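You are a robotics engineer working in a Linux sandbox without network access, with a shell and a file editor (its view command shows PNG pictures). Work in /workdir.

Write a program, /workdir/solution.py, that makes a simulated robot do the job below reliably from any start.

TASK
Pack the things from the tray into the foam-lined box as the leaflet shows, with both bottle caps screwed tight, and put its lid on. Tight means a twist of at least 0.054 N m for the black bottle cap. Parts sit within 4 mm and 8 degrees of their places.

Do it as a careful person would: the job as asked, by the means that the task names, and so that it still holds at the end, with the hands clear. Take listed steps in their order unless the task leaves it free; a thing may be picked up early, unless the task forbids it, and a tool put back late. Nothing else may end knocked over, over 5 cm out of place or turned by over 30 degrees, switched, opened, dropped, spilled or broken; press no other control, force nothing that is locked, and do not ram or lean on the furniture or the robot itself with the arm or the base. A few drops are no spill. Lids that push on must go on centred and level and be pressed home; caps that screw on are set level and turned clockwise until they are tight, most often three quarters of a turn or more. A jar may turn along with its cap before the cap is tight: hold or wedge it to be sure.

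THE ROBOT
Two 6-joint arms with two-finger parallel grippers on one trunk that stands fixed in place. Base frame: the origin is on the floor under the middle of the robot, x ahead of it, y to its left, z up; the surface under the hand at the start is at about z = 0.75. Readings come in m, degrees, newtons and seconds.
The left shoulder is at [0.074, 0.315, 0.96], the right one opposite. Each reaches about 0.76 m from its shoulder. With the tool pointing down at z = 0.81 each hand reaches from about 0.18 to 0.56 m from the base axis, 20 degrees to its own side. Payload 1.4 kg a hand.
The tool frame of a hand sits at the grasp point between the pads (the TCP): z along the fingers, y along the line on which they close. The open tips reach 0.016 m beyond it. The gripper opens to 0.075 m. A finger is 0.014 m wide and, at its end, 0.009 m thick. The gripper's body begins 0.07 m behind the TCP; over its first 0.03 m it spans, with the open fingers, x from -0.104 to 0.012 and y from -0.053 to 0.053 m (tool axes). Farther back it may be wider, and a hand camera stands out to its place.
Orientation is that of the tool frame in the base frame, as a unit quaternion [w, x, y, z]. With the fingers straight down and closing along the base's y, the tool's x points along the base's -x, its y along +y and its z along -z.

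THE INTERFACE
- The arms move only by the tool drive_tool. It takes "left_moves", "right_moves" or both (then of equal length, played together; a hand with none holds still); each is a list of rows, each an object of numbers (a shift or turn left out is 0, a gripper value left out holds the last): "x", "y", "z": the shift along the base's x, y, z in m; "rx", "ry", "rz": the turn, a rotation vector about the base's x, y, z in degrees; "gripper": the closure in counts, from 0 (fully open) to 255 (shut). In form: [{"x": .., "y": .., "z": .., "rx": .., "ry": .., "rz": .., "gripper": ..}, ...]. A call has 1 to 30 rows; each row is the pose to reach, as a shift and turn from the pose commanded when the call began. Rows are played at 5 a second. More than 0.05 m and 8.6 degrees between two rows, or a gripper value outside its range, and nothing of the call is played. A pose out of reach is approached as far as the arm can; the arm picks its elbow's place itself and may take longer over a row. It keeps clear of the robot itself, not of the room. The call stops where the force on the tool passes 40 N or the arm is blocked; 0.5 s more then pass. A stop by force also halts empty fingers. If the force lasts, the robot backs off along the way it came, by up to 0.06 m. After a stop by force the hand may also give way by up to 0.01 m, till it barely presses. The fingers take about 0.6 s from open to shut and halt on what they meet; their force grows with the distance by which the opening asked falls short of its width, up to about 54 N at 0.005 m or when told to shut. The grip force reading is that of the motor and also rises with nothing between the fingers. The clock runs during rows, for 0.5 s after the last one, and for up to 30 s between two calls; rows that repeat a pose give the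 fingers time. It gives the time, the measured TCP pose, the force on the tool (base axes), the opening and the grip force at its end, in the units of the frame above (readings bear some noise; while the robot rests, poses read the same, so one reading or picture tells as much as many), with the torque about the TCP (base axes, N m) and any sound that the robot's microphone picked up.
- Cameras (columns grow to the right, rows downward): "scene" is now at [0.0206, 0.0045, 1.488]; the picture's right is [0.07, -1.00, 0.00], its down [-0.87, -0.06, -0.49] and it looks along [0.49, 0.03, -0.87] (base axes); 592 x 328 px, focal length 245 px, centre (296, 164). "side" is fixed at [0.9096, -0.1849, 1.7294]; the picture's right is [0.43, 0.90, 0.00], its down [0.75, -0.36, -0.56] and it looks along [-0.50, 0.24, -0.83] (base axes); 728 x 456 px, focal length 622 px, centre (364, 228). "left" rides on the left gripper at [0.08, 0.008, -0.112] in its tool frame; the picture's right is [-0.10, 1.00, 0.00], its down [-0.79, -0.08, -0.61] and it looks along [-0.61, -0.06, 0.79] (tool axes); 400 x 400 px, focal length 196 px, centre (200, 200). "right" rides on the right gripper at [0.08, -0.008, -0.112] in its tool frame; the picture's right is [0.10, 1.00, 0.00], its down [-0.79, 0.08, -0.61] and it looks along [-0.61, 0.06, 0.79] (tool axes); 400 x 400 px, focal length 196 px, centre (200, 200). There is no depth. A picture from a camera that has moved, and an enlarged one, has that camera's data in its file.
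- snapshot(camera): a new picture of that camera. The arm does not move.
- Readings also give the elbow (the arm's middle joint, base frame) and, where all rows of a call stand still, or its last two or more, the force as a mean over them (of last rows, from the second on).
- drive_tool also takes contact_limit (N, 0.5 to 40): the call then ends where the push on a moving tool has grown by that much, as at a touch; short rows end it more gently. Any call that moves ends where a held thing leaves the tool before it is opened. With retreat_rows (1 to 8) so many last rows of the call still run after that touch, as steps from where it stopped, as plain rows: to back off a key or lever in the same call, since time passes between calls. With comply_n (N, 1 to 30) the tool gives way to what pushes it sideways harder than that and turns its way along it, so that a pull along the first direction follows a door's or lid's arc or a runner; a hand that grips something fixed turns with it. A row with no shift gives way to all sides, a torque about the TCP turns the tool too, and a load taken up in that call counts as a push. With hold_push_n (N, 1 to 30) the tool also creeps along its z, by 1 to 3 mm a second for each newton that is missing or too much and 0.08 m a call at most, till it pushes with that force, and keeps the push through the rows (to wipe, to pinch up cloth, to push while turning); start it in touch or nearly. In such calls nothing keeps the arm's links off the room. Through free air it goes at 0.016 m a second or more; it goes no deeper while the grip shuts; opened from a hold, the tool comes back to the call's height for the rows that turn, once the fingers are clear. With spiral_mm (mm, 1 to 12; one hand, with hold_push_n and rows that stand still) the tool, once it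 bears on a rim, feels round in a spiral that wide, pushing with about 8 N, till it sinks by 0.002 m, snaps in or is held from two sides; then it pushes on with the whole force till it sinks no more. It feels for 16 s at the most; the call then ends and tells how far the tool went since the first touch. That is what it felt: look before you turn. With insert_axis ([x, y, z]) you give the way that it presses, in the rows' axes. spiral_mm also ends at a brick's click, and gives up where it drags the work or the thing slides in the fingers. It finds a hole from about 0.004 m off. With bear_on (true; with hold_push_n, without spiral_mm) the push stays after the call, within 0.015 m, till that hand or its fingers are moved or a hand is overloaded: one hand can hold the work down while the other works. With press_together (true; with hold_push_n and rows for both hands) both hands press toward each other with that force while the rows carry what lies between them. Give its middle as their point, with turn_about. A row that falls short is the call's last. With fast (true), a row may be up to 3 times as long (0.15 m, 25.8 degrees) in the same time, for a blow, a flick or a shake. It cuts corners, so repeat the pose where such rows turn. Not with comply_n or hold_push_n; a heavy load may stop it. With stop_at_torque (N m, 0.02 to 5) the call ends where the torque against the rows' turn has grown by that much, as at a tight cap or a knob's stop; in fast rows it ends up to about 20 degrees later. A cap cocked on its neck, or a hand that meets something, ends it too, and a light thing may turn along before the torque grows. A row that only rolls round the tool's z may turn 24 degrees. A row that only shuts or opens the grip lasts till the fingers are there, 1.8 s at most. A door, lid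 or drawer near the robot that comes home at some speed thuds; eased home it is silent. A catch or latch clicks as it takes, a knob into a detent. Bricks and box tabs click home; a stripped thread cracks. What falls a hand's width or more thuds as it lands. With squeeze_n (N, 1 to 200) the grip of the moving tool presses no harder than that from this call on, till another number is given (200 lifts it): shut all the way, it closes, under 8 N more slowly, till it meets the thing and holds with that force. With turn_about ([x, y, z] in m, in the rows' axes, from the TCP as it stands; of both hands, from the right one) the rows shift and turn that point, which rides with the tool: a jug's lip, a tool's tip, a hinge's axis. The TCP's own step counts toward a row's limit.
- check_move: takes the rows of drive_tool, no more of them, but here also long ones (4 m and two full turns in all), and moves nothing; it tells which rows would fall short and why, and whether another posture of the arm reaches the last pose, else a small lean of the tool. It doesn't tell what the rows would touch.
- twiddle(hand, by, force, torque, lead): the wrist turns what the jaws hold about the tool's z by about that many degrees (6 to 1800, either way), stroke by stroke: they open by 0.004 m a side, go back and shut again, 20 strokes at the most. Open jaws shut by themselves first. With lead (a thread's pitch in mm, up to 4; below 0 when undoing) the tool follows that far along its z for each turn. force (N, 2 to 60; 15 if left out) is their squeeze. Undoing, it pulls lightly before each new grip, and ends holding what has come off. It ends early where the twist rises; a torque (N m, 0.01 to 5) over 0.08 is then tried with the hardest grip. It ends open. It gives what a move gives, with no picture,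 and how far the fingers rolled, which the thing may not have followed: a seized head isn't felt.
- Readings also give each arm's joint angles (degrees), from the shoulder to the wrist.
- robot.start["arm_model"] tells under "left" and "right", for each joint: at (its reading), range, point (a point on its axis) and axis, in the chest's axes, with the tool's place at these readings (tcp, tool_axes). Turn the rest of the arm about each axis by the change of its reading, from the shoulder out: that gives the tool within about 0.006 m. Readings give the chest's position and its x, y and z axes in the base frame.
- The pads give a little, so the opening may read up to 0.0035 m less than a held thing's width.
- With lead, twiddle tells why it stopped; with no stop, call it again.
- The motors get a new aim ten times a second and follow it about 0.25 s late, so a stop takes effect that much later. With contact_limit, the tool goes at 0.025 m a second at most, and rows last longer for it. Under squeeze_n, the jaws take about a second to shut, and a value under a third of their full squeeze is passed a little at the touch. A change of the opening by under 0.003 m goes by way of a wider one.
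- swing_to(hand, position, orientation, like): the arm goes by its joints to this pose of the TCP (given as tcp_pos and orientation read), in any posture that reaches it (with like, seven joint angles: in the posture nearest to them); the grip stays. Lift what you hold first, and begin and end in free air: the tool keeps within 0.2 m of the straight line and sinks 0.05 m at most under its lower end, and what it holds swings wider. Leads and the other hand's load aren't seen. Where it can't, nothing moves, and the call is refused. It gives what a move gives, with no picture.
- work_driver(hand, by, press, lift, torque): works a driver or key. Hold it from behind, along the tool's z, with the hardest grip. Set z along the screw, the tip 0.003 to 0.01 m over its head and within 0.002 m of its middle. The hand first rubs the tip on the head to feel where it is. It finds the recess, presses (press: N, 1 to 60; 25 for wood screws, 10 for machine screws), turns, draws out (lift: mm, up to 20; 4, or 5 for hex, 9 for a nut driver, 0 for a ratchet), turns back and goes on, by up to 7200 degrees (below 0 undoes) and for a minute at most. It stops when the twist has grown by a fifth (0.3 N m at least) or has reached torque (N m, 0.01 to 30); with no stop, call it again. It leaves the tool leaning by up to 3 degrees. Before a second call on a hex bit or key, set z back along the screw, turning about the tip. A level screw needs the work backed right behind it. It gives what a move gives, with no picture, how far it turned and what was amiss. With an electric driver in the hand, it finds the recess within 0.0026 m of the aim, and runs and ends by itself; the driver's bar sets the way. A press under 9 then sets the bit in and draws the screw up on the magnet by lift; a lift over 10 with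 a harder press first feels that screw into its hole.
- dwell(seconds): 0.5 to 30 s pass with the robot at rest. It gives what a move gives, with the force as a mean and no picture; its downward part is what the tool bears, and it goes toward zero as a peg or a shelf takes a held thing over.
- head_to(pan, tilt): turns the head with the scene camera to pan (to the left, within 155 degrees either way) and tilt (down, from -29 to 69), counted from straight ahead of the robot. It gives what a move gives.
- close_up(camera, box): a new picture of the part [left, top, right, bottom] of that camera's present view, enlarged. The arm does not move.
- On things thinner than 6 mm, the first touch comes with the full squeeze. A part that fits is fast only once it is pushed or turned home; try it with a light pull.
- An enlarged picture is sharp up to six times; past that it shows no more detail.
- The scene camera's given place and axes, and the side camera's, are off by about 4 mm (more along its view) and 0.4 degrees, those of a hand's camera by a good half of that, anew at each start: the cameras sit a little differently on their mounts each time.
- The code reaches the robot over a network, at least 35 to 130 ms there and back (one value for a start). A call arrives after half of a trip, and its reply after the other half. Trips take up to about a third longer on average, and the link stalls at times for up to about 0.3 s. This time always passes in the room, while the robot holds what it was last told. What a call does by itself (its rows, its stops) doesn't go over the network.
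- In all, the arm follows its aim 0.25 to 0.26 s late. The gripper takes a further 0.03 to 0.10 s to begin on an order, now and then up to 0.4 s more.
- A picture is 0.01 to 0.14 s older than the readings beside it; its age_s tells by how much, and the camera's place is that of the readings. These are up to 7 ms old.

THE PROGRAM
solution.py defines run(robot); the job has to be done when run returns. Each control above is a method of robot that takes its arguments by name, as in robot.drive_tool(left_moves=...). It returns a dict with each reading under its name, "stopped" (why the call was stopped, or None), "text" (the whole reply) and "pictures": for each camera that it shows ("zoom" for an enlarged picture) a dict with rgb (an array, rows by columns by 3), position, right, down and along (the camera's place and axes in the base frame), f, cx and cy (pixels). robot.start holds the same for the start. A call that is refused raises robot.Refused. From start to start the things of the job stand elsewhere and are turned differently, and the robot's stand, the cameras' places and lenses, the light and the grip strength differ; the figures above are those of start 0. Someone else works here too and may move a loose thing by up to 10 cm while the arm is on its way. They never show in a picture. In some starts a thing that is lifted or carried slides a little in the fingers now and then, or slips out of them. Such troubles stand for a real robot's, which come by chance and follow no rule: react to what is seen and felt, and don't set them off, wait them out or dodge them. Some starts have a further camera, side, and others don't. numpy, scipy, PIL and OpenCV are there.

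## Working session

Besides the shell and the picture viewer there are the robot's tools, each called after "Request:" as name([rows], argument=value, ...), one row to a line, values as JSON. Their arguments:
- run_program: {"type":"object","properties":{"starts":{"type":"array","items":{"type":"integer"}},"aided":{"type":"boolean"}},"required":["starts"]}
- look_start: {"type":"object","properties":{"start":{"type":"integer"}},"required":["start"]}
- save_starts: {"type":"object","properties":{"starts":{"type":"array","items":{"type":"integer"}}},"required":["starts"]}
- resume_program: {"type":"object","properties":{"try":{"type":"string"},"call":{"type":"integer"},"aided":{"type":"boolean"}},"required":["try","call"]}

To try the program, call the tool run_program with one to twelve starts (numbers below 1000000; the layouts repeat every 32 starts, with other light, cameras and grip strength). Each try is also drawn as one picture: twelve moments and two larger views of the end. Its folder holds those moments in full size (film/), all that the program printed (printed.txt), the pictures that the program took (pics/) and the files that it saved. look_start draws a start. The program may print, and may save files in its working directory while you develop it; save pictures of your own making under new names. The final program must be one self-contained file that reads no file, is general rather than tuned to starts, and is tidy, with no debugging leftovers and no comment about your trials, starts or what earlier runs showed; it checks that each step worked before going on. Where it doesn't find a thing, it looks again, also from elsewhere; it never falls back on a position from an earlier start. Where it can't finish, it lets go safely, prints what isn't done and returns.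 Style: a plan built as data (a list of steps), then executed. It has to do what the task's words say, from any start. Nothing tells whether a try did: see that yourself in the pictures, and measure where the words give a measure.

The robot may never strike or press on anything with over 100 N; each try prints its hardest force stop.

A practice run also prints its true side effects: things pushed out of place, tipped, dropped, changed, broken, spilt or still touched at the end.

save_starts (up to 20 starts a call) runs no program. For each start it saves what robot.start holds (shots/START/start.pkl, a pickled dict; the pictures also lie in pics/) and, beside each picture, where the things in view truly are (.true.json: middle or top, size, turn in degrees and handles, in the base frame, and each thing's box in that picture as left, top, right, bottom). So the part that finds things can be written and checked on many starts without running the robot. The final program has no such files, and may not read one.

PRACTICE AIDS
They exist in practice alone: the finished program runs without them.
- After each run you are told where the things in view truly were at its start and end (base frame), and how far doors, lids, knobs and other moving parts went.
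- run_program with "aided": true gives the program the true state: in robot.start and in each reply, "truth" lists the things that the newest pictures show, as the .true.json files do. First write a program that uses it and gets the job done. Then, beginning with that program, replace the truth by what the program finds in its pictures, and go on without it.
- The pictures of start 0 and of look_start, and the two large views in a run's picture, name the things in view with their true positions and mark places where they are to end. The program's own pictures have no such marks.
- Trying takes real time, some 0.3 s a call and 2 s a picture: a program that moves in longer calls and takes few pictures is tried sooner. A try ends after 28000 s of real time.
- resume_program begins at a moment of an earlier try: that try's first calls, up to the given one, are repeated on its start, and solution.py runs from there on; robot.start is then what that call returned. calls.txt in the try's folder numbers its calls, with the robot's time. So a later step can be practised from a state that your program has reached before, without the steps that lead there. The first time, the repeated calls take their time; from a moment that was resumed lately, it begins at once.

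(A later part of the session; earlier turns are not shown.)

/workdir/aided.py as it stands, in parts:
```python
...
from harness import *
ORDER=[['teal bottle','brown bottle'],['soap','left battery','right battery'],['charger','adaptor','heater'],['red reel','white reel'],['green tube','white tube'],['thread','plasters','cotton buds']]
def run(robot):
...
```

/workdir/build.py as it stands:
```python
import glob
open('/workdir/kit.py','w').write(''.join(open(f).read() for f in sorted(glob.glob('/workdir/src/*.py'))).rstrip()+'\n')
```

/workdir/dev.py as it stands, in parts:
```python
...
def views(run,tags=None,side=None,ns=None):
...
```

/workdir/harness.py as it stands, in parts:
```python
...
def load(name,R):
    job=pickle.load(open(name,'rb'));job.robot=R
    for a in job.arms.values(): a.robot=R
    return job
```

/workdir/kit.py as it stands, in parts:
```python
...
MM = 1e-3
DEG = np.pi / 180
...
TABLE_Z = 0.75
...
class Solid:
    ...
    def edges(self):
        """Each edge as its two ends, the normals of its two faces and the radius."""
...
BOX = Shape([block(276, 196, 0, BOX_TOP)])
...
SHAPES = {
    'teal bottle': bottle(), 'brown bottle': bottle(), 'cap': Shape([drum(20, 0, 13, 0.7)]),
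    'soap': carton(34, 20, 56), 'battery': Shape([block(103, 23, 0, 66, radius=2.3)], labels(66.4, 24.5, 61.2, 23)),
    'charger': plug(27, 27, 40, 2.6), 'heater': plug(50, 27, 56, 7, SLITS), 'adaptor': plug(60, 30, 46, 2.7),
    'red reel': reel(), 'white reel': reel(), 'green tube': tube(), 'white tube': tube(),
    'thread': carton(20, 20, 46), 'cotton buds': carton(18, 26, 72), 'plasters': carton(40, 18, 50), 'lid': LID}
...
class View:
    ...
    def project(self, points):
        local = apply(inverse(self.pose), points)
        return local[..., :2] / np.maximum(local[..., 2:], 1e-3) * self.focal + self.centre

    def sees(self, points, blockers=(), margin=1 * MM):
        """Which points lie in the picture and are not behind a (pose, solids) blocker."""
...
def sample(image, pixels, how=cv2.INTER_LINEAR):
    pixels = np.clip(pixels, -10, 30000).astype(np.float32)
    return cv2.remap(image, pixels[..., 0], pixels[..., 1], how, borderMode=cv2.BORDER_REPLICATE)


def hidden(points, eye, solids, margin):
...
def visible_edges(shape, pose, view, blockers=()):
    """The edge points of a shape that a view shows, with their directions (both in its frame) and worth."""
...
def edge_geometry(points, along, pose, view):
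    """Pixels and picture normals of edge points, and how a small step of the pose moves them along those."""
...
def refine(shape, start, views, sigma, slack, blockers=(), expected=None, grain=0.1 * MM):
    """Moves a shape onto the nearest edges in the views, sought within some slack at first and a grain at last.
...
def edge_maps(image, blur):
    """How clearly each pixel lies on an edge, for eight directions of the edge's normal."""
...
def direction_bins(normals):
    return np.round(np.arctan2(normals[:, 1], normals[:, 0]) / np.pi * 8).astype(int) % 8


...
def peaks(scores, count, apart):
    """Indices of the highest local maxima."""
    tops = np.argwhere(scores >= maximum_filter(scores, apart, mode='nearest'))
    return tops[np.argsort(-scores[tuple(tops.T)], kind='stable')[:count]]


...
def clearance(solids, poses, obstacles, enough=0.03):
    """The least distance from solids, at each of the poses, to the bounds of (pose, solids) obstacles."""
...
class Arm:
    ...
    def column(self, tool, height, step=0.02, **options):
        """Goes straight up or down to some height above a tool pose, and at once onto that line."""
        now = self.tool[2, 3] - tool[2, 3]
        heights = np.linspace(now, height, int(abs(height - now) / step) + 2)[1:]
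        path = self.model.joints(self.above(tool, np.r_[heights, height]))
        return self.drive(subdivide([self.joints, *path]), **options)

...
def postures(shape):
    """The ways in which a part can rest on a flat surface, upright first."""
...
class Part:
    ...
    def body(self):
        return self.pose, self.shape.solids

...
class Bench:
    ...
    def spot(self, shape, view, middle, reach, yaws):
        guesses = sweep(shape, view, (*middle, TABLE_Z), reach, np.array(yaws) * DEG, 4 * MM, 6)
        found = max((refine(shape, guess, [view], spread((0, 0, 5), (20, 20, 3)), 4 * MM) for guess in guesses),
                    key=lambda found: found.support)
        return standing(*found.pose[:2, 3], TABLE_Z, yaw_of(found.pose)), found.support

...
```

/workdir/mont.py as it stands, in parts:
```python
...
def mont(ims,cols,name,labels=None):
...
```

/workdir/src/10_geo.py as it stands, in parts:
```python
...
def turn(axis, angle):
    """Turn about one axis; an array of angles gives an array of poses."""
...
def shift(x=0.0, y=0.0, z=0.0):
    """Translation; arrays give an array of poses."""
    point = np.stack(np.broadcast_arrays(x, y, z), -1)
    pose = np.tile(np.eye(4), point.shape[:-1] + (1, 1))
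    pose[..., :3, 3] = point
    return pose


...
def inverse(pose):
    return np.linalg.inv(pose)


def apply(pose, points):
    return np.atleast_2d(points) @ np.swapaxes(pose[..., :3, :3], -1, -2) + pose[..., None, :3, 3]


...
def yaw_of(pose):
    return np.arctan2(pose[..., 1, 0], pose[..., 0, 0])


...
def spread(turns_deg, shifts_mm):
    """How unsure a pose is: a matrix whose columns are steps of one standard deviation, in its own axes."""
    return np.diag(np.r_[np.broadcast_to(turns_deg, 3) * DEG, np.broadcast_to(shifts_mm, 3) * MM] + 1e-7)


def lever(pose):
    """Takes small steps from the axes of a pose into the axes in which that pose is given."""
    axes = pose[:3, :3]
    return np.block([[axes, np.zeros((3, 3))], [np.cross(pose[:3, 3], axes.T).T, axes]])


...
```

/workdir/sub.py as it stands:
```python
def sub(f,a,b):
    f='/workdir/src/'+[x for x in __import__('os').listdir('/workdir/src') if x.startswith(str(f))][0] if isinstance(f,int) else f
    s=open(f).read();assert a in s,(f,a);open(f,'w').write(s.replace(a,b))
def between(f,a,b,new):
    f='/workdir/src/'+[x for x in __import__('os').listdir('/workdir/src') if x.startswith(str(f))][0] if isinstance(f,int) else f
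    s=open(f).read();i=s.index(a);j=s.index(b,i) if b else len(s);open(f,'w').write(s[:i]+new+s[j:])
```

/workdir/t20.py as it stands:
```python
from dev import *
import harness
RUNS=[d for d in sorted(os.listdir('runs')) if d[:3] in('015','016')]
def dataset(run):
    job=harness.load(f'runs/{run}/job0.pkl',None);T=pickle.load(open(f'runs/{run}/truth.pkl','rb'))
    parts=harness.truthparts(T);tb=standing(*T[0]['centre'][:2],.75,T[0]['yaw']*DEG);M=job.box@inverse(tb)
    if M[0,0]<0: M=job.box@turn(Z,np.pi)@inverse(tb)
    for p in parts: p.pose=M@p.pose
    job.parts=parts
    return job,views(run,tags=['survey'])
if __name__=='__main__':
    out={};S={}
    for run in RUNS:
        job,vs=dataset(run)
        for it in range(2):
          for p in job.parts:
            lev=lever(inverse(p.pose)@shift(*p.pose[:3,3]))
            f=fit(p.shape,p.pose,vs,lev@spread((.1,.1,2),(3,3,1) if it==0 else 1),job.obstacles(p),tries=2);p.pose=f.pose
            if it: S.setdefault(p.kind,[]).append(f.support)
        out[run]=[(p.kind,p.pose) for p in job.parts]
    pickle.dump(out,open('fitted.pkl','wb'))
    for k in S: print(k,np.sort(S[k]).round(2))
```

```bash
cd /workdir; cat > src/62_find.py <<'E'
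# ---------------------------------------------------------------- finding parts

PAINTS = {  # brightness, red over green and yellow over blue, as logarithms against the tray's grey; spread of brightness
    'teal': (-0.45, -0.65, -0.3, 0.4), 'brown': (-0.8, 0.33, 0.3, 0.3), 'blue': (-0.25, -0.33, -0.72, 0.45),
    'pink': (0, 0.34, 0.14, 0.45), 'orange': (-0.25, 0.47, 0.95, 0.4), 'red': (-0.5, 0.78, 0.45, 0.35),
    'green': (-0.25, -0.22, 0.3, 0.35), 'yellow': (0, 0.12, 0.88, 0.45), 'purple': (-0.1, 0.21, -0.25, 0.45),
    'beige': (-0.05, 0.17, 0.38, 0.45), 'black': (-1, 0, 0, 0.3), 'white': (0.5, 0, 0.04, 0.2),
    'tray': (0, 0, 0, 0.2), 'table': (-0.27, 0.21, 0.73, 0.25)}
COLOURS = {
    'battery': ['blue'], 'teal bottle': ['teal'], 'red reel': ['red'], 'cotton buds': ['purple'], 'soap': ['pink'],
    'charger': ['orange'], 'green tube': ['green'], 'plasters': ['yellow'], 'thread': ['beige'], 'brown bottle': ['brown'],
    'adaptor': ['black'], 'heater': ['white'], 'white reel': ['white', 'black'], 'white tube': ['white', 'black'],
    'cap': ['black']}
OPPONENTS = np.array([[1, 1, 1], [3, -3, 0], [1.5, 1.5, -3]]) / 3
SEARCH_CELL = 4 * MM


def tones(view):
    return cv2.transform(np.log(cv2.GaussianBlur(view.rgb.astype(np.float32), (0, 0), 0.8) + 8), OPPONENTS)


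def paint_maps(view, grey):
    """For each paint, how likely each pixel is to show it."""
    image, maps = tones(view) - np.float32(grey), {}
    for name, (*tone, scatter) in PAINTS.items():
        sigma = np.r_[scatter, 0.04 + 0.17 * np.abs(tone[1:]) + 0.04 * np.hypot(*tone[1:])]
        strain = cv2.transform(np.square((image - np.float32(tone)) / np.float32(sigma)), np.ones((1, 3)))
        maps[name] = (1 + strain / 8) ** -6
    total = sum(maps.values()) + 0.01
    return {name: likelihood / total for name, likelihood in maps.items()}


class Search:
    """Seeks parts in a set of views, over a grid of points on which they may rest."""

    def __init__(self, views, grey, ground):
        self.views, self.ground = views, ground
        self.edges = [edge_maps(view.contrast, 1.2) for view in views]
        self.paints = [paint_maps(view, grey) for view in views]
        self.slices = [ground.reshape(-1, 3) + [0, 0, height] for height in (0.009, 0.033)]
        self.open = [[view.sees(points) / self.distance(view, points) ** 2 for view in views] for points in self.slices]
        self.known = []

    @staticmethod
    def distance(view, points):
        return np.linalg.norm(points - view.pose[:3, 3], axis=-1)

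    def exclude(self, body):
        """Takes a known thing, and what it hides, out of the search."""
        self.known.append(body)
        for points, weights in zip(self.slices, self.open):
            local = apply(inverse(body[0]), points)
            for view, weight in zip(self.views, weights):
                weight[hidden(local, apply(inverse(body[0]), view.pose[:3, 3])[0], body[1], 2 * MM)] = 0

    def colour(self, kind, i, points):
        pixels = self.views[i].project(points)
        return sum(sample(self.paints[i][paint], pixels.reshape(-1, *pixels.shape[-2:])) for paint in COLOURS[kind])

    def spots(self, kind, count):
        """The ground points over which the views agree best on the kind's colours."""
        layers = []
        for points, weights in zip(self.slices, self.open):
            points, weights = points.reshape(self.ground.shape), np.reshape(weights, (-1, *self.ground.shape[:2]))
            votes = sum(weight * self.colour(kind, i, points) for i, weight in enumerate(weights)) / (weights.sum(0) + 15)
            layers.append(cv2.GaussianBlur(votes, (0, 0), 1.5) - cv2.GaussianBlur(votes, (0, 0), 9))
        votes = layers[0] if SHAPES[kind].size[Z] < 0.03 else np.maximum(layers[0], sum(layers) / 1.6)
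        return [self.ground[j, i] for j, i in peaks(votes, count, 7)]

    def scan(self, kind, spot, posture, turns):
        """The likeliest poses of a part near a spot, in one posture."""
        shape, steps = SHAPES[kind], np.arange(-5, 6) * 3 * MM
        offsets = np.array([(x, y, 0) for x in steps for y in steps])[:, None]
        yaws = np.linspace(0, turns * np.pi, 1 + int(turns * (6 + np.linalg.norm(shape.size) / 0.009)), endpoint=False)
        poses, scores = shift(*spot) @ turn(Z, yaws) @ posture, np.zeros((len(yaws), len(offsets)))
        for i in self.nearest(spot, 5):
            view = self.views[i]
            for pose, score in zip(poses, scores):
                points, along, worth = (column[::2] for column in visible_edges(shape, pose, view))
                if len(points) > 5:
                    layers = direction_bins(edge_geometry(points, along, pose, view)[1])
                    x, y = view.project(apply(pose, points) + offsets).round().astype(int).clip(0, len(view.rgb) - 1).T
                    score += worth @ self.edges[i][layers[:, None], y, x] / (worth.sum() + 5)
                    score += 0.15 * self.colour(kind, i, apply(pose, 0.7 * points + 0.3 * shape.middle) + offsets)[0].mean(1)
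        return [shift(steps[a], steps[b]) @ poses[k] for k, a, b in peaks(scores.reshape(len(yaws), 11, 11), 2, 3)]

    def nearest(self, spot, count):
        """The views that show the most around a spot."""
        points = spot + np.array([(x, y, z) for x in (-0.01, 0.01) for y in (-0.01, 0.01) for z in (0.015, 0.045)])
        worth = np.array([view.sees(points, self.known).sum() / self.distance(view, spot) for view in self.views])
        return [i for i in np.argsort(-worth)[:count] if worth[i] > 0]

    def judge(self, kind, pose, tilt):
        """Fits a part near a pose and gives a mark for its edges and colours."""
        shape, chosen = SHAPES[kind], self.nearest(pose[:3, 3], 7)
        sigma = lever(inverse(pose) @ shift(*pose[:3, 3])) @ spread((tilt, tilt, 6), (4, 4, 0.7 + tilt / 3))
        found = refine(shape, pose, [self.views[i] for i in chosen], sigma, 3 * MM, self.known)
        inner, colours = apply(found.pose, 0.7 * shape.points[::5] + 0.3 * shape.middle), [np.zeros(5)]
        colours += [self.colour(kind, i, inner)[0][self.views[i].sees(inner, self.known)] for i in chosen]
        overlap = -clearance(shape.solids, found.pose, self.known, 0.001)[0]
        return (found.support * found.count / (found.count + 15) + 0.3 * np.concatenate(colours).mean()
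                - (overlap > 0.004)), found.pose

    def best(self, kind, count, lying):
        """The mark and the pose of the likeliest part of a kind."""
        turns = 0 if kind == 'cap' and not lying else 1 + lying
        poses = [pose for spot in self.spots(kind, count) for posture in (postures(SHAPES[kind])[1:] if lying else [np.eye(4)])
                 for pose in self.scan(kind, spot, posture, turns)]
        return sorted((self.judge(kind, pose, 3 if lying else 0.1) for pose in poses), key=lambda found: -found[0])


E
python build.py; cat > t22.py <<'E'
from t20 import *
FIT=pickle.load(open('fitted.pkl','rb'))
def mksearch(job,vs):
    xs,ys=np.meshgrid(np.arange(-.22,.33,SEARCH_CELL),np.arange(-.19,.31,SEARCH_CELL))
    g=apply(job.tray,np.dstack([xs,ys,.004*((abs(xs)<.17)&(abs(ys)<.15))]))
    P=g[(abs(xs)<.16)&(abs(ys)<.14)][::7]
    grey=np.median(np.concatenate([sample(tones(v),v.project(P)[None])[0][v.sees(P)] for v in vs]),0)
    S=Search(vs,grey,g);S.exclude((job.box,BOX.solids));return S
if __name__=='__main__':
  for run in RUNS[int(sys.argv[1])::2]:
    job,vs=dataset(run);t0=time.process_time();S=mksearch(job,vs);o=[];got=[]
    for kind in COLOURS:
      for c in range(2 if kind in('cap','battery') else 1):
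        r=S.best(kind,2 if len(got)<11 else 4,False);m,p=r[0]
        far=[x[0] for x in r if np.linalg.norm(x[1][:3,3]-p[:3,3])>.015]
        e=min([(np.linalg.norm(q[:3,3]-p[:3,3])*1e3,abs((yaw_of(q)-yaw_of(p))/DEG+45)%90-45 if kind in('thread','charger') or 'bottle' in kind else ((yaw_of(q)-yaw_of(p))/DEG+90)%180-90) for k,q in FIT[run] if k==kind] or [(0,0)])
        o.append('%s %.2f/%.2f%s'%(kind[:1]+kind.split()[-1][:3],m,max(far+[0]),'' if e[0]<2 and abs(e[1]+45)%90-45<4 else ' !!%.0f,%.0f'%e))
        S.exclude((p,SHAPES[kind].solids));got.append((kind,p))
    print(run[4:],'%.0fs'%(time.process_time()-t0),' '.join(o),flush=True);pickle.dump(got,open(f'runs/{run}/got.pkl','wb'))
E
(python t22.py 0 >o1.txt 2>&1 & python t22.py 1 >o2.txt 2>&1; wait); cat o1.txt o2.txt
```

```text
Traceback (most recent call last):
  File "/workdir/t22.py", line 14, in <module>
    r=S.best(kind,2 if len(got)<11 else 4,False);m,p=r[0]
  File "/workdir/kit.py", line 1178, in best
    for pose in self.scan(kind, spot, posture, turns)]
                ~~~~~~~~~^^^^^^^^^^^^^^^^^^^^^^^^^^^^
  File "/workdir/kit.py", line 1154, in scan
    score += 0.15 * self.colour(kind, i, apply(pose, 0.7 * points + 0.3 * shape.middle) + offsets)[0].mean(1)
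                    ~~~~~~~~~~~~~~~~~~~~~~~~~~~~~~~~~~~~~~~~~~~~~~~~~~~~~~~~~~~~~~~~~~~~~~~~~~~~~~~~~~~~~~^^^
numpy.exceptions.AxisError: axis 1 is out of bounds for array of dimension 1
Traceback (most recent call last):
  File "/workdir/t22.py", line 14, in <module>
    r=S.best(kind,2 if len(got)<11 else 4,False);m,p=r[0]
  File "/workdir/kit.py", line 1178, in best
    for pose in self.scan(kind, spot, posture, turns)]
                ~~~~~~~~~^^^^^^^^^^^^^^^^^^^^^^^^^^^^
  File "/workdir/kit.py", line 1154, in scan
    score += 0.15 * self.colour(kind, i, apply(pose, 0.7 * points + 0.3 * shape.middle) + offsets)[0].mean(1)
                    ~~~~~~~~~~~~~~~~~~~~~~~~~~~~~~~~~~~~~~~~~~~~~~~~~~~~~~~~~~~~~~~~~~~~~~~~~~~~~~~~~~~~~~^^^
numpy.exceptions.AxisError: axis 1 is out of bounds for array of dimension 1
```

```bash
cd /workdir; python - <<'E'
from sub import *
sub(62,"""        pixels = self.views[i].project(points)
        return sum(sample(self.paints[i][paint], pixels.reshape(-1, *pixels.shape[-2:])) for paint in COLOURS[kind])
""","""        pixels = self.views[i].project(points)
        return sum(sample(self.paints[i][paint], pixels) for paint in COLOURS[kind])
""")
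sub(62,"+ offsets)[0].mean(1)","+ offsets).mean(1)")
sub(62,"self.colour(kind, i, inner)[0][","self.colour(kind, i, inner[None])[0][")
E
python build.py;(python t22.py 0 >o1.txt 2>&1 & python t22.py 1 >o2.txt 2>&1; wait); cat o1.txt o2.txt | cut -c1-420
```

```text
start17 17s bbat 0.79/0.68 !!25,0 bbat 0.68/0.39 !!30,1 tbot 0.89/0.53 !!3,-7 rree 0.94/0.60 cbud 1.12/0.34 ssoa 1.07/0.38 ccha 1.01/0.67 !!2,-2 gtub 1.03/0.00 ppla 1.10/0.36 tthr 1.01/0.57 bbot 0.87/0.48 !!4,3 aada 1.00/0.37 hhea 1.00/0.55 wree 0.53/0.49 !!473,5 wtub 0.61/0.54 !!258,79 ccap 0.90/0.60 ccap 0.60/0.55
start4 18s bbat 0.76/0.68 !!22,-1 bbat 0.68/0.56 !!28,-1 tbot 0.97/0.34 rree 0.96/0.62 cbud 1.03/0.56 ssoa 1.02/0.40 ccha 1.02/0.24 gtub 1.07/0.24 ppla 1.03/0.46 tthr 1.04/0.48 bbot 0.87/0.48 !!2,-0 aada 0.70/0.44 !!15,2 hhea 0.77/0.63 !!179,20 wree 0.54/0.44 !!70,-29 wtub 0.64/0.61 !!199,80 ccap 1.02/0.63 ccap 0.64/0.63
start32 20s bbat 0.71/0.70 !!20,-0 bbat 0.70/0.56 !!26,1 tbot 0.94/0.28 rree 0.93/0.64 cbud 0.92/0.45 ssoa 1.10/0.62 ccha 1.05/0.49 gtub 1.06/0.32 ppla 1.08/0.32 tthr 1.04/0.33 bbot 0.85/0.20 aada 0.93/0.52 hhea 0.85/0.57 wree 0.96/0.51 wtub 0.62/0.57 !!266,-18 ccap 0.90/0.67 ccap 0.67/0.62
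start38 15s bbat 0.63/0.00 !!15,0 bbat 0.72/0.41 !!25,0 tbot 0.95/0.00 rree 0.92/0.57 cbud 0.98/0.44 ssoa 0.91/0.35 ccha 1.03/0.59 gtub 0.98/0.37 !!1,7 ppla 1.00/0.57 tthr 0.96/0.39 bbot 0.82/0.24 !!3,-0 aada 1.01/0.43 hhea 0.96/0.59 wree 0.58/0.55 !!453,48 wtub 0.62/0.54 !!273,6 ccap 0.87/0.69 ccap 0.70/0.69
start41 18s bbat 0.67/0.62 !!29,0 bbat 0.67/0.62 !!24,-0 tbot 0.94/0.37 rree 0.95/0.47 cbud 1.04/0.00 ssoa 1.07/0.35 ccha 1.06/0.62 gtub 1.07/0.46 ppla 1.02/0.63 tthr 0.98/0.55 bbot 0.84/0.24 aada 0.95/0.50 hhea 0.64/0.59 !!494,16 wree 0.69/0.68 !!154,65 wtub 0.65/0.62 !!403,-30 ccap 0.89/0.81 ccap 0.81/0.62
start48 18s bbat 0.73/0.53 !!25,0 bbat 0.82/0.48 !!17,0 tbot 0.95/0.00 !!3,1 rree 0.98/0.59 cbud 1.09/0.45 ssoa 1.03/0.59 ccha 1.06/0.40 gtub 1.09/0.16 ppla 1.02/0.36 tthr 0.94/0.45 bbot 0.85/0.53 !!2,-6 aada 1.00/0.00 !!3,-0 hhea 0.90/0.56 !!4,1 wree 0.54/0.53 !!389,47 wtub 0.62/0.60 !!167,-71 ccap 0.72/0.72 ccap 0.80/0.72
start61 20s bbat 0.69/0.63 !!24,1 bbat 0.69/0.63 !!6,8 tbot 0.86/0.00 !!3,2 rree 0.85/0.50 cbud 1.00/0.00 ssoa 0.97/0.54 ccha 0.96/0.31 !!3,-2 gtub 0.96/0.43 !!2,1 ppla 1.02/0.42 tthr 0.97/0.46 bbot 0.78/0.53 aada 0.93/0.00 hhea 0.94/0.59 wree 0.52/0.52 !!396,66 wtub 0.60/0.49 !!49,-12 ccap 0.88/0.64 ccap 0.73/0.64
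start2 20s bbat 0.67/0.63 !!25,-0 bbat 0.62/0.52 !!26,0 tbot 0.83/0.40 !!1,10 rree 0.88/0.53 cbud 0.90/0.31 ssoa 0.99/0.44 ccha 0.96/0.29 gtub 0.97/0.19 ppla 0.94/0.29 tthr 0.95/0.54 bbot 0.76/0.41 aada 0.74/0.49 !!14,-0 hhea 0.88/0.55 !!3,3 wree 0.57/0.56 !!411,-85 wtub 0.54/0.54 !!216,22 ccap 0.92/0.88 ccap 0.88/0.63
start5 18s bbat 0.72/0.70 !!25,-0 bbat 0.70/0.66 !!25,0 tbot 0.89/0.43 !!2,-2 rree 0.97/0.56 cbud 1.04/0.42 ssoa 1.07/0.40 ccha 1.04/0.43 gtub 1.10/0.54 ppla 1.06/0.34 tthr 1.02/0.58 bbot 0.77/0.25 !!3,1 aada 0.96/0.58 hhea 1.00/0.61 wree 0.63/0.58 !!447,-17 wtub 0.66/0.62 !!111,57 ccap 0.88/0.72 ccap 0.86/0.72
start35 17s bbat 0.70/0.60 !!33,1 bbat 0.67/0.46 !!21,1 tbot -0.29/0.00 !!2,-8 rree 0.91/0.52 cbud 1.01/0.47 ssoa 1.01/0.30 ccha 0.93/0.37 gtub 0.93/0.36 ppla 0.91/0.60 !!4,-2 tthr 0.99/0.37 bbot 0.75/0.41 aada 0.86/0.49 hhea 0.88/0.51 wree 0.82/0.53 wtub 0.52/0.51 !!386,13 ccap 0.65/0.64 ccap 0.64/0.61
start39 18s bbat 0.62/0.55 !!18,4 bbat 0.63/0.00 !!27,1 tbot 0.82/0.32 rree 0.70/0.51 cbud 0.80/0.00 !!4,1 ssoa 0.87/0.33 ccha 0.87/0.36 gtub 0.84/0.26 ppla 0.73/0.38 !!3,-0 tthr 0.82/0.23 bbot 0.72/0.38 !!3,-1 aada 0.76/0.30 hhea 0.66/0.59 !!2,-7 wree 0.54/0.51 !!419,-89 wtub 0.51/0.49 !!352,6 ccap 0.79/0.79 ccap 0.79/0.54
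start43 18s bbat 0.67/0.59 !!29,1 bbat 0.68/0.42 !!28,-0 tbot 0.83/0.40 rree 0.93/0.58 cbud 0.97/0.46 ssoa 0.97/0.38 ccha 0.96/0.27 !!2,-1 gtub 0.92/0.26 ppla 0.75/0.28 !!5,1 tthr 0.96/0.39 bbot 0.72/0.44 !!4,-8 aada 0.76/0.59 !!2,4 hhea 0.70/0.47 !!5,-3 wree 0.44/0.41 !!235,-90 wtub 0.49/0.47 !!390,54 ccap 0.89/0.74 ccap 0.74/0.62
start52 18s bbat 0.75/0.66 !!25,0 bbat 0.66/0.47 !!28,-0 tbot 0.94/0.25 rree 0.92/0.57 cbud 1.04/0.00 ssoa 1.02/0.39 ccha 1.03/0.33 !!2,0 gtub 1.05/0.63 ppla 1.07/0.39 tthr 1.00/0.51 bbot 0.81/0.52 aada 0.93/0.50 hhea 0.63/0.62 !!136,22 wree 0.71/0.55 !!124,9 wtub 0.59/0.57 !!387,76 ccap 0.91/0.87 ccap 0.87/0.60
start62 20s bbat 0.65/0.63 !!24,1 bbat 0.57/0.45 !!56,89 tbot 0.81/0.00 !!3,-4 rree 0.88/0.48 cbud 0.97/0.54 ssoa 0.89/0.48 ccha 0.94/0.37 gtub 1.00/0.17 ppla 1.00/0.32 tthr 0.97/0.45 bbot 0.79/0.00 aada 0.92/0.74 hhea 0.89/0.64 wree 0.54/0.53 !!494,-3 wtub 0.59/0.57 !!382,-46 ccap 0.84/0.66 ccap 0.66/0.59
```

```bash
cd /workdir; python - <<'E'
from sub import *
sub(62,"""    total = sum(maps.values()) + 0.01
    return {name: likelihood / total for name, likelihood in maps.items()}
""","""    total = sum(maps.values()) + 0.01
    maps = {name: likelihood / total for name, likelihood in maps.items()}
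    detail = cv2.GaussianBlur(abs(image[..., 0] - cv2.GaussianBlur(image[..., 0], (0, 0), 1.5)), (0, 0), 3)
    maps['patterned'] = (maps['black'] + maps['tray'] + maps['white']) * detail ** 2 / (detail ** 2 + 0.025 ** 2)
    return maps
""")
sub(62,"'white reel': ['white', 'black'], 'white tube': ['white', 'black'],","'white reel': ['patterned'], 'white tube': ['patterned'],")
between(62,"    def colour(self","    def nearest(",'''    def colour(self, paints, i, points):
        pixels = self.views[i].project(points)
        return sum(sample(self.paints[i][paint], pixels) for paint in paints)

    def votes(self, paints, layer):
        """For each ground point, how far the views agree on these paints in one of the slices."""
        points, weights = self.slices[layer].reshape(self.ground.shape), np.reshape(self.open[layer], (-1, *self.ground.shape[:2]))
        return sum(weight * self.colour(paints, i, points) for i, weight in enumerate(weights)) / (weights.sum(0) + 15)

    def spots(self, kind):
        """The ground points over which the kind's colours stand out, best first."""
        blur = np.linalg.norm(SHAPES[kind].size[:2]) / SEARCH_CELL / 6
        low, high = (self.votes(COLOURS[kind], layer) for layer in (0, 1))
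        votes = low - 0.3 * high if kind == 'cap' else np.maximum(low, (low + high) / 1.6)
        votes = (cv2.GaussianBlur(votes, (0, 0), blur) - cv2.GaussianBlur(votes, (0, 0), 5 + 2 * blur)) * self.solid_ground
        return [self.ground[j, i] for j, i in peaks(votes, 12, 7)]

    def scan(self, kind, spot, posture, turns):
        """The likeliest poses of a part near a spot, in one posture."""
        shape = SHAPES[kind]
        reach = 3 + int(np.linalg.norm(shape.size) / 0.022)
        steps = np.arange(-reach, reach + 1) * 3 * MM
        offsets = np.array([(x, y, 0) for x in steps for y in steps])[:, None]
        yaws = np.linspace(0, turns * np.pi, 1 + int(turns * (6 + np.linalg.norm(shape.size) / 0.009)), endpoint=False)
        poses, scores = shift(*spot) @ turn(Z, yaws) @ posture, np.zeros((len(yaws), len(offsets)))
        for i in self.nearest(spot, 5):
            view = self.views[i]
            for pose, score in zip(poses, scores):
                edges = visible_edges(shape, pose, view)
                points, along, worth = (column[::1 + len(edges[0]) // 50] for column in edges)
                if len(points) > 5:
                    layers = direction_bins(edge_geometry(points, along, pose, view)[1])
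                    x, y = view.project(apply(pose, points) + offsets).round().astype(int).clip(0, len(view.rgb) - 1).T
                    score += worth @ self.edges[i][layers[:, None], y, x] / (worth.sum() + 5)
                    inner = apply(pose, 0.7 * points[::3] + 0.3 * shape.middle)
                    score += 0.15 * self.colour(COLOURS[kind], i, inner + offsets).mean(1)
        return [shift(steps[a], steps[b]) @ poses[k] for k, a, b in peaks(scores.reshape(-1, len(steps), len(steps)), 2, 3)]

''')
sub(62,"self.colour(kind, i, inner[None])","self.colour(COLOURS[kind], i, inner[None])")
sub(62,"""        self.known = []
""","""        self.known = []
        around = np.maximum(self.votes(['table'], 0), ground[..., Z] > TABLE_Z + 2 * MM)
        self.solid_ground = np.minimum(cv2.GaussianBlur(around, (0, 0), 7) / 0.4, 1)
""")
between(62,"    def best(",None,'''    def best(self, kind, lying):
        """The mark and the pose of the likeliest part of a kind."""
        turns, found = 0 if kind == 'cap' and not lying else 1 + lying, []
        for count, spot in enumerate(self.spots(kind)):
            for posture in postures(SHAPES[kind])[1:] if lying else [np.eye(4)]:
                found += [(*self.judge(kind, pose, 3 if lying else 0.1), count) for pose in self.scan(kind, spot, posture, turns)]
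            if max(found, key=lambda one: one[0])[0] > 0.85 - 0.02 * count:
                break
        return sorted(found, key=lambda one: -one[0])


''')
sub('t22.py',"r=S.best(kind,2 if len(got)<11 else 4,False);m,p=r[0]","r=S.best(kind,False);m,p,cnt=r[0]")
sub('t22.py',"o.append('%s %.2f/%.2f%s'%(kind[:1]+kind.split()[-1][:3],m,max(far+[0]),'' if e[0]<2 and abs(e[1]+45)%90-45<4","o.append('%s %.2f%s%s'%(kind[:1]+kind.split()[-1][:3],m,('/%.2f'%max(far) if far and max(far)>.55 else '')+('#%d'%cnt if cnt else ''),'' if e[0]<3.5 and abs(e[1]+45)%90-45<7")
E
python build.py;(python t22.py 0 >o1.txt 2>&1 & python t22.py 1 >o2.txt 2>&1; wait); cat o1.txt o2.txt | cut -c1-420
```

```text
start17 9s bbat 1.04/0.83 bbat 0.81/0.80 !!18,0 tbot 0.89 rree 0.94 cbud 1.12 ssoa 1.07/0.67 ccha 1.01 gtub 1.03 ppla 1.10 tthr 1.01 bbot 0.87 !!4,3 aada 1.00 hhea 0.98 wree 1.06 wtub 0.97 ccap 0.90/0.59#3 ccap 0.90/0.59#3
start4 13s bbat 0.83/0.80#1 !!18,-1 bbat 1.02/0.80#1 tbot 0.97 rree 0.96 cbud 1.03 ssoa 1.02 ccha 1.02 gtub 1.07 ppla 1.03 tthr 1.05 bbot 0.87 aada 0.99/0.66 !!4,0 hhea 0.91/0.63#1 wree 1.02/0.59#2 wtub 0.77/0.66#8 ccap 1.02 ccap 1.03
start32 11s bbat 0.85/0.73#1 !!5,-0 bbat 0.73/0.72#1 !!9,1 tbot 0.94 rree 0.93 cbud 0.92 ssoa 1.10 ccha 1.05 gtub 1.06 ppla 1.08 tthr 1.04 bbot 0.85 aada 0.93 hhea 0.86/0.55#3 wree 1.02 wtub 0.93/0.64#2 ccap 0.88 ccap 0.90
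start38 21s bbat 0.92/0.78 bbat 0.60#1 !!16,2 tbot 0.97 rree 0.92 cbud 0.98 ssoa 0.91 ccha 1.03 gtub 1.01 ppla 1.00/0.57 tthr 0.96 bbot 0.82 aada 1.02 hhea 0.95 wree 0.67#1 !!282,52 wtub 0.64#8 !!183,36 ccap 0.67/0.63#1 ccap 0.73/0.59#1
start41 11s bbat 0.93/0.71 bbat 0.97/0.79 tbot 0.94 rree 0.95 cbud 1.04 ssoa 1.07 ccha 1.06 gtub 1.07 ppla 1.03/0.63 tthr 0.98 bbot 0.84 aada 0.96/0.56 hhea 0.93/0.64#6 wree 0.99 wtub 0.92/0.64#2 ccap 0.89/0.60#1 ccap 0.81/0.61#2
start48 46s bbat 0.72/0.57#2 !!11,-6 bbat 0.57 !!26,-18 tbot 0.94#1 rree 0.83#1 !!230,-42 cbud 1.08#10 ssoa 1.03 ccha 0.45#5 !!311,5 gtub 0.50#10 !!82,21 ppla 1.02#2 tthr 0.65/0.63#9 !!90,-44 bbot 0.58#1 !!205,-27 aada 0.75 !!5,-19 hhea 0.59/0.57#5 !!98,-68 wree 0.57#7 !!6,19 wtub 0.60#1 !!89,-61 ccap 0.81/0.67#7 ccap 0.67/0.59#1
start61 22s bbat 0.97/0.78 bbat 0.70 !!5,-8 tbot 0.86 rree 0.85 cbud 1.00 ssoa 0.97 ccha 0.96 gtub 0.96 ppla 1.01 tthr 0.97 bbot 0.78 aada 0.93#2 hhea 0.94 wree 0.95/0.59#3 wtub 0.89#1 ccap 0.87/0.64#7 ccap 0.64/0.57
start2 17s bbat 0.90/0.64#1 bbat 0.75/0.64#1 !!17,-1 tbot 0.83 !!1,10 rree 0.88 cbud 0.90 ssoa 0.99 ccha 0.96 gtub 0.97 ppla 0.94 tthr 0.95 bbot 0.76 aada 0.88 hhea 0.90/0.58#7 wree 0.94 wtub 0.82/0.56#3 ccap 0.92/0.72#1 ccap 0.88/0.72#3
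start5 15s bbat 0.82/0.81 !!5,-0 bbat 1.04/0.79 tbot 0.93 rree 0.97 cbud 1.04 ssoa 1.07 ccha 1.04 gtub 1.10 ppla 1.06 tthr 1.02 bbot 0.77 aada 0.95 hhea 1.00/0.61#5 wree 1.02#1 wtub 0.95/0.65#7 ccap 0.88 ccap 0.86/0.71#5
start35 24s bbat 0.88/0.75#3 bbat 0.75/0.71 !!16,1 tbot 0.83 rree 0.91 cbud 1.01 ssoa 1.01 ccha 0.93 gtub 0.93 ppla 0.95 tthr 0.99 bbot 0.75 aada 0.86#9 hhea 0.88 wree 0.85/0.60#5 wtub 0.77/0.61#10 ccap 0.73/0.65#4 ccap 0.72/0.65#8
start39 27s bbat 0.80/0.72#1 bbat 0.72 tbot 0.82 rree 0.70 !!2,8 cbud 0.80 !!4,1 ssoa 0.87 ccha 0.87 gtub 0.84 ppla 0.74 tthr 0.82 bbot 0.72 aada 0.76 hhea 0.66#2 wree 0.86#2 wtub 0.74#6 ccap 0.79/0.78#1 ccap 0.78
start43 17s bbat 0.96/0.78#1 bbat 0.98/0.77 tbot 0.82 rree 0.93 cbud 0.97 ssoa 0.97 ccha 0.96 gtub 0.92 ppla 0.78 !!4,-2 tthr 0.96 bbot 0.73 !!4,-7 aada 0.85/0.60 hhea 0.85/0.56#2 wree 0.91#1 wtub 0.81/0.56#3 ccap 0.89 ccap 0.75/0.67
start52 27s bbat 1.03/0.76#1 bbat 0.76/0.69#1 !!18,-1 tbot 0.94 rree 0.88 cbud 1.04 ssoa 1.03 ccha 1.03 gtub 1.05 ppla 1.06 tthr 1.00 bbot 0.81 aada 0.93#3 hhea 0.97/0.63#10 wree 0.57#2 !!260,69 wtub 0.59/0.57#2 !!188,-65 ccap 0.91/0.65#2 ccap 0.73/0.65#3
start62 27s bbat 0.68/0.59 !!17,-4 bbat 0.71/0.58#1 !!16,-0 tbot 0.81 rree 0.88 cbud 0.97 ssoa 0.89 ccha 0.94 gtub 1.00 ppla 1.00 tthr 0.98 bbot 0.79 aada 0.91/0.70 hhea 0.89 wree 0.49#4 !!279,-15 wtub 0.87/0.58#4 ccap 0.84/0.56#1 ccap 0.70/0.56#10
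```

```bash
cd /workdir; cat > t23.py <<'E'
from t22 import *
ims=[];lab=[]
for run in sys.argv[1:]:
    run=[r for r in RUNS if r.endswith('start'+run)][0]
    job,vs=dataset(run);S=mksearch(job,vs)
    def mark(im,kinds):
        im=cv2.resize(np.clip(im*255,0,255).astype(np.uint8),None,fx=2.3,fy=2.3);im=np.dstack([im]*3)
        for k,p in FIT[run]:
            l=apply(inverse(job.tray),p[:3,3])[0];cv2.circle(im,(int((l[0]+.222)/.004*2.3),int((l[1]+.192)/.004*2.3)),3,(255,0,0) if k in kinds else (0,160,0),-1)
        return im
    ims+=[mark(S.solid_ground,[]),mark(S.votes(['blue'],0),['battery'])];lab+=[run,'blue']
    for k,p in FIT[run]:
        if COLOURS[k][0] not in('black','white','patterned'): S.exclude((p,SHAPES[k].solids))
    for paint,kinds,l in (('white',['heater'],1),('patterned',['white tube','white reel'],1),('black',['adaptor'],0)):
        ims.append(mark(S.votes([paint],l),kinds));lab.append(paint)
mont(ims,5,'v/a.png',lab)
E
python t23.py 48 52 38 35
```

```text
(no output)
```

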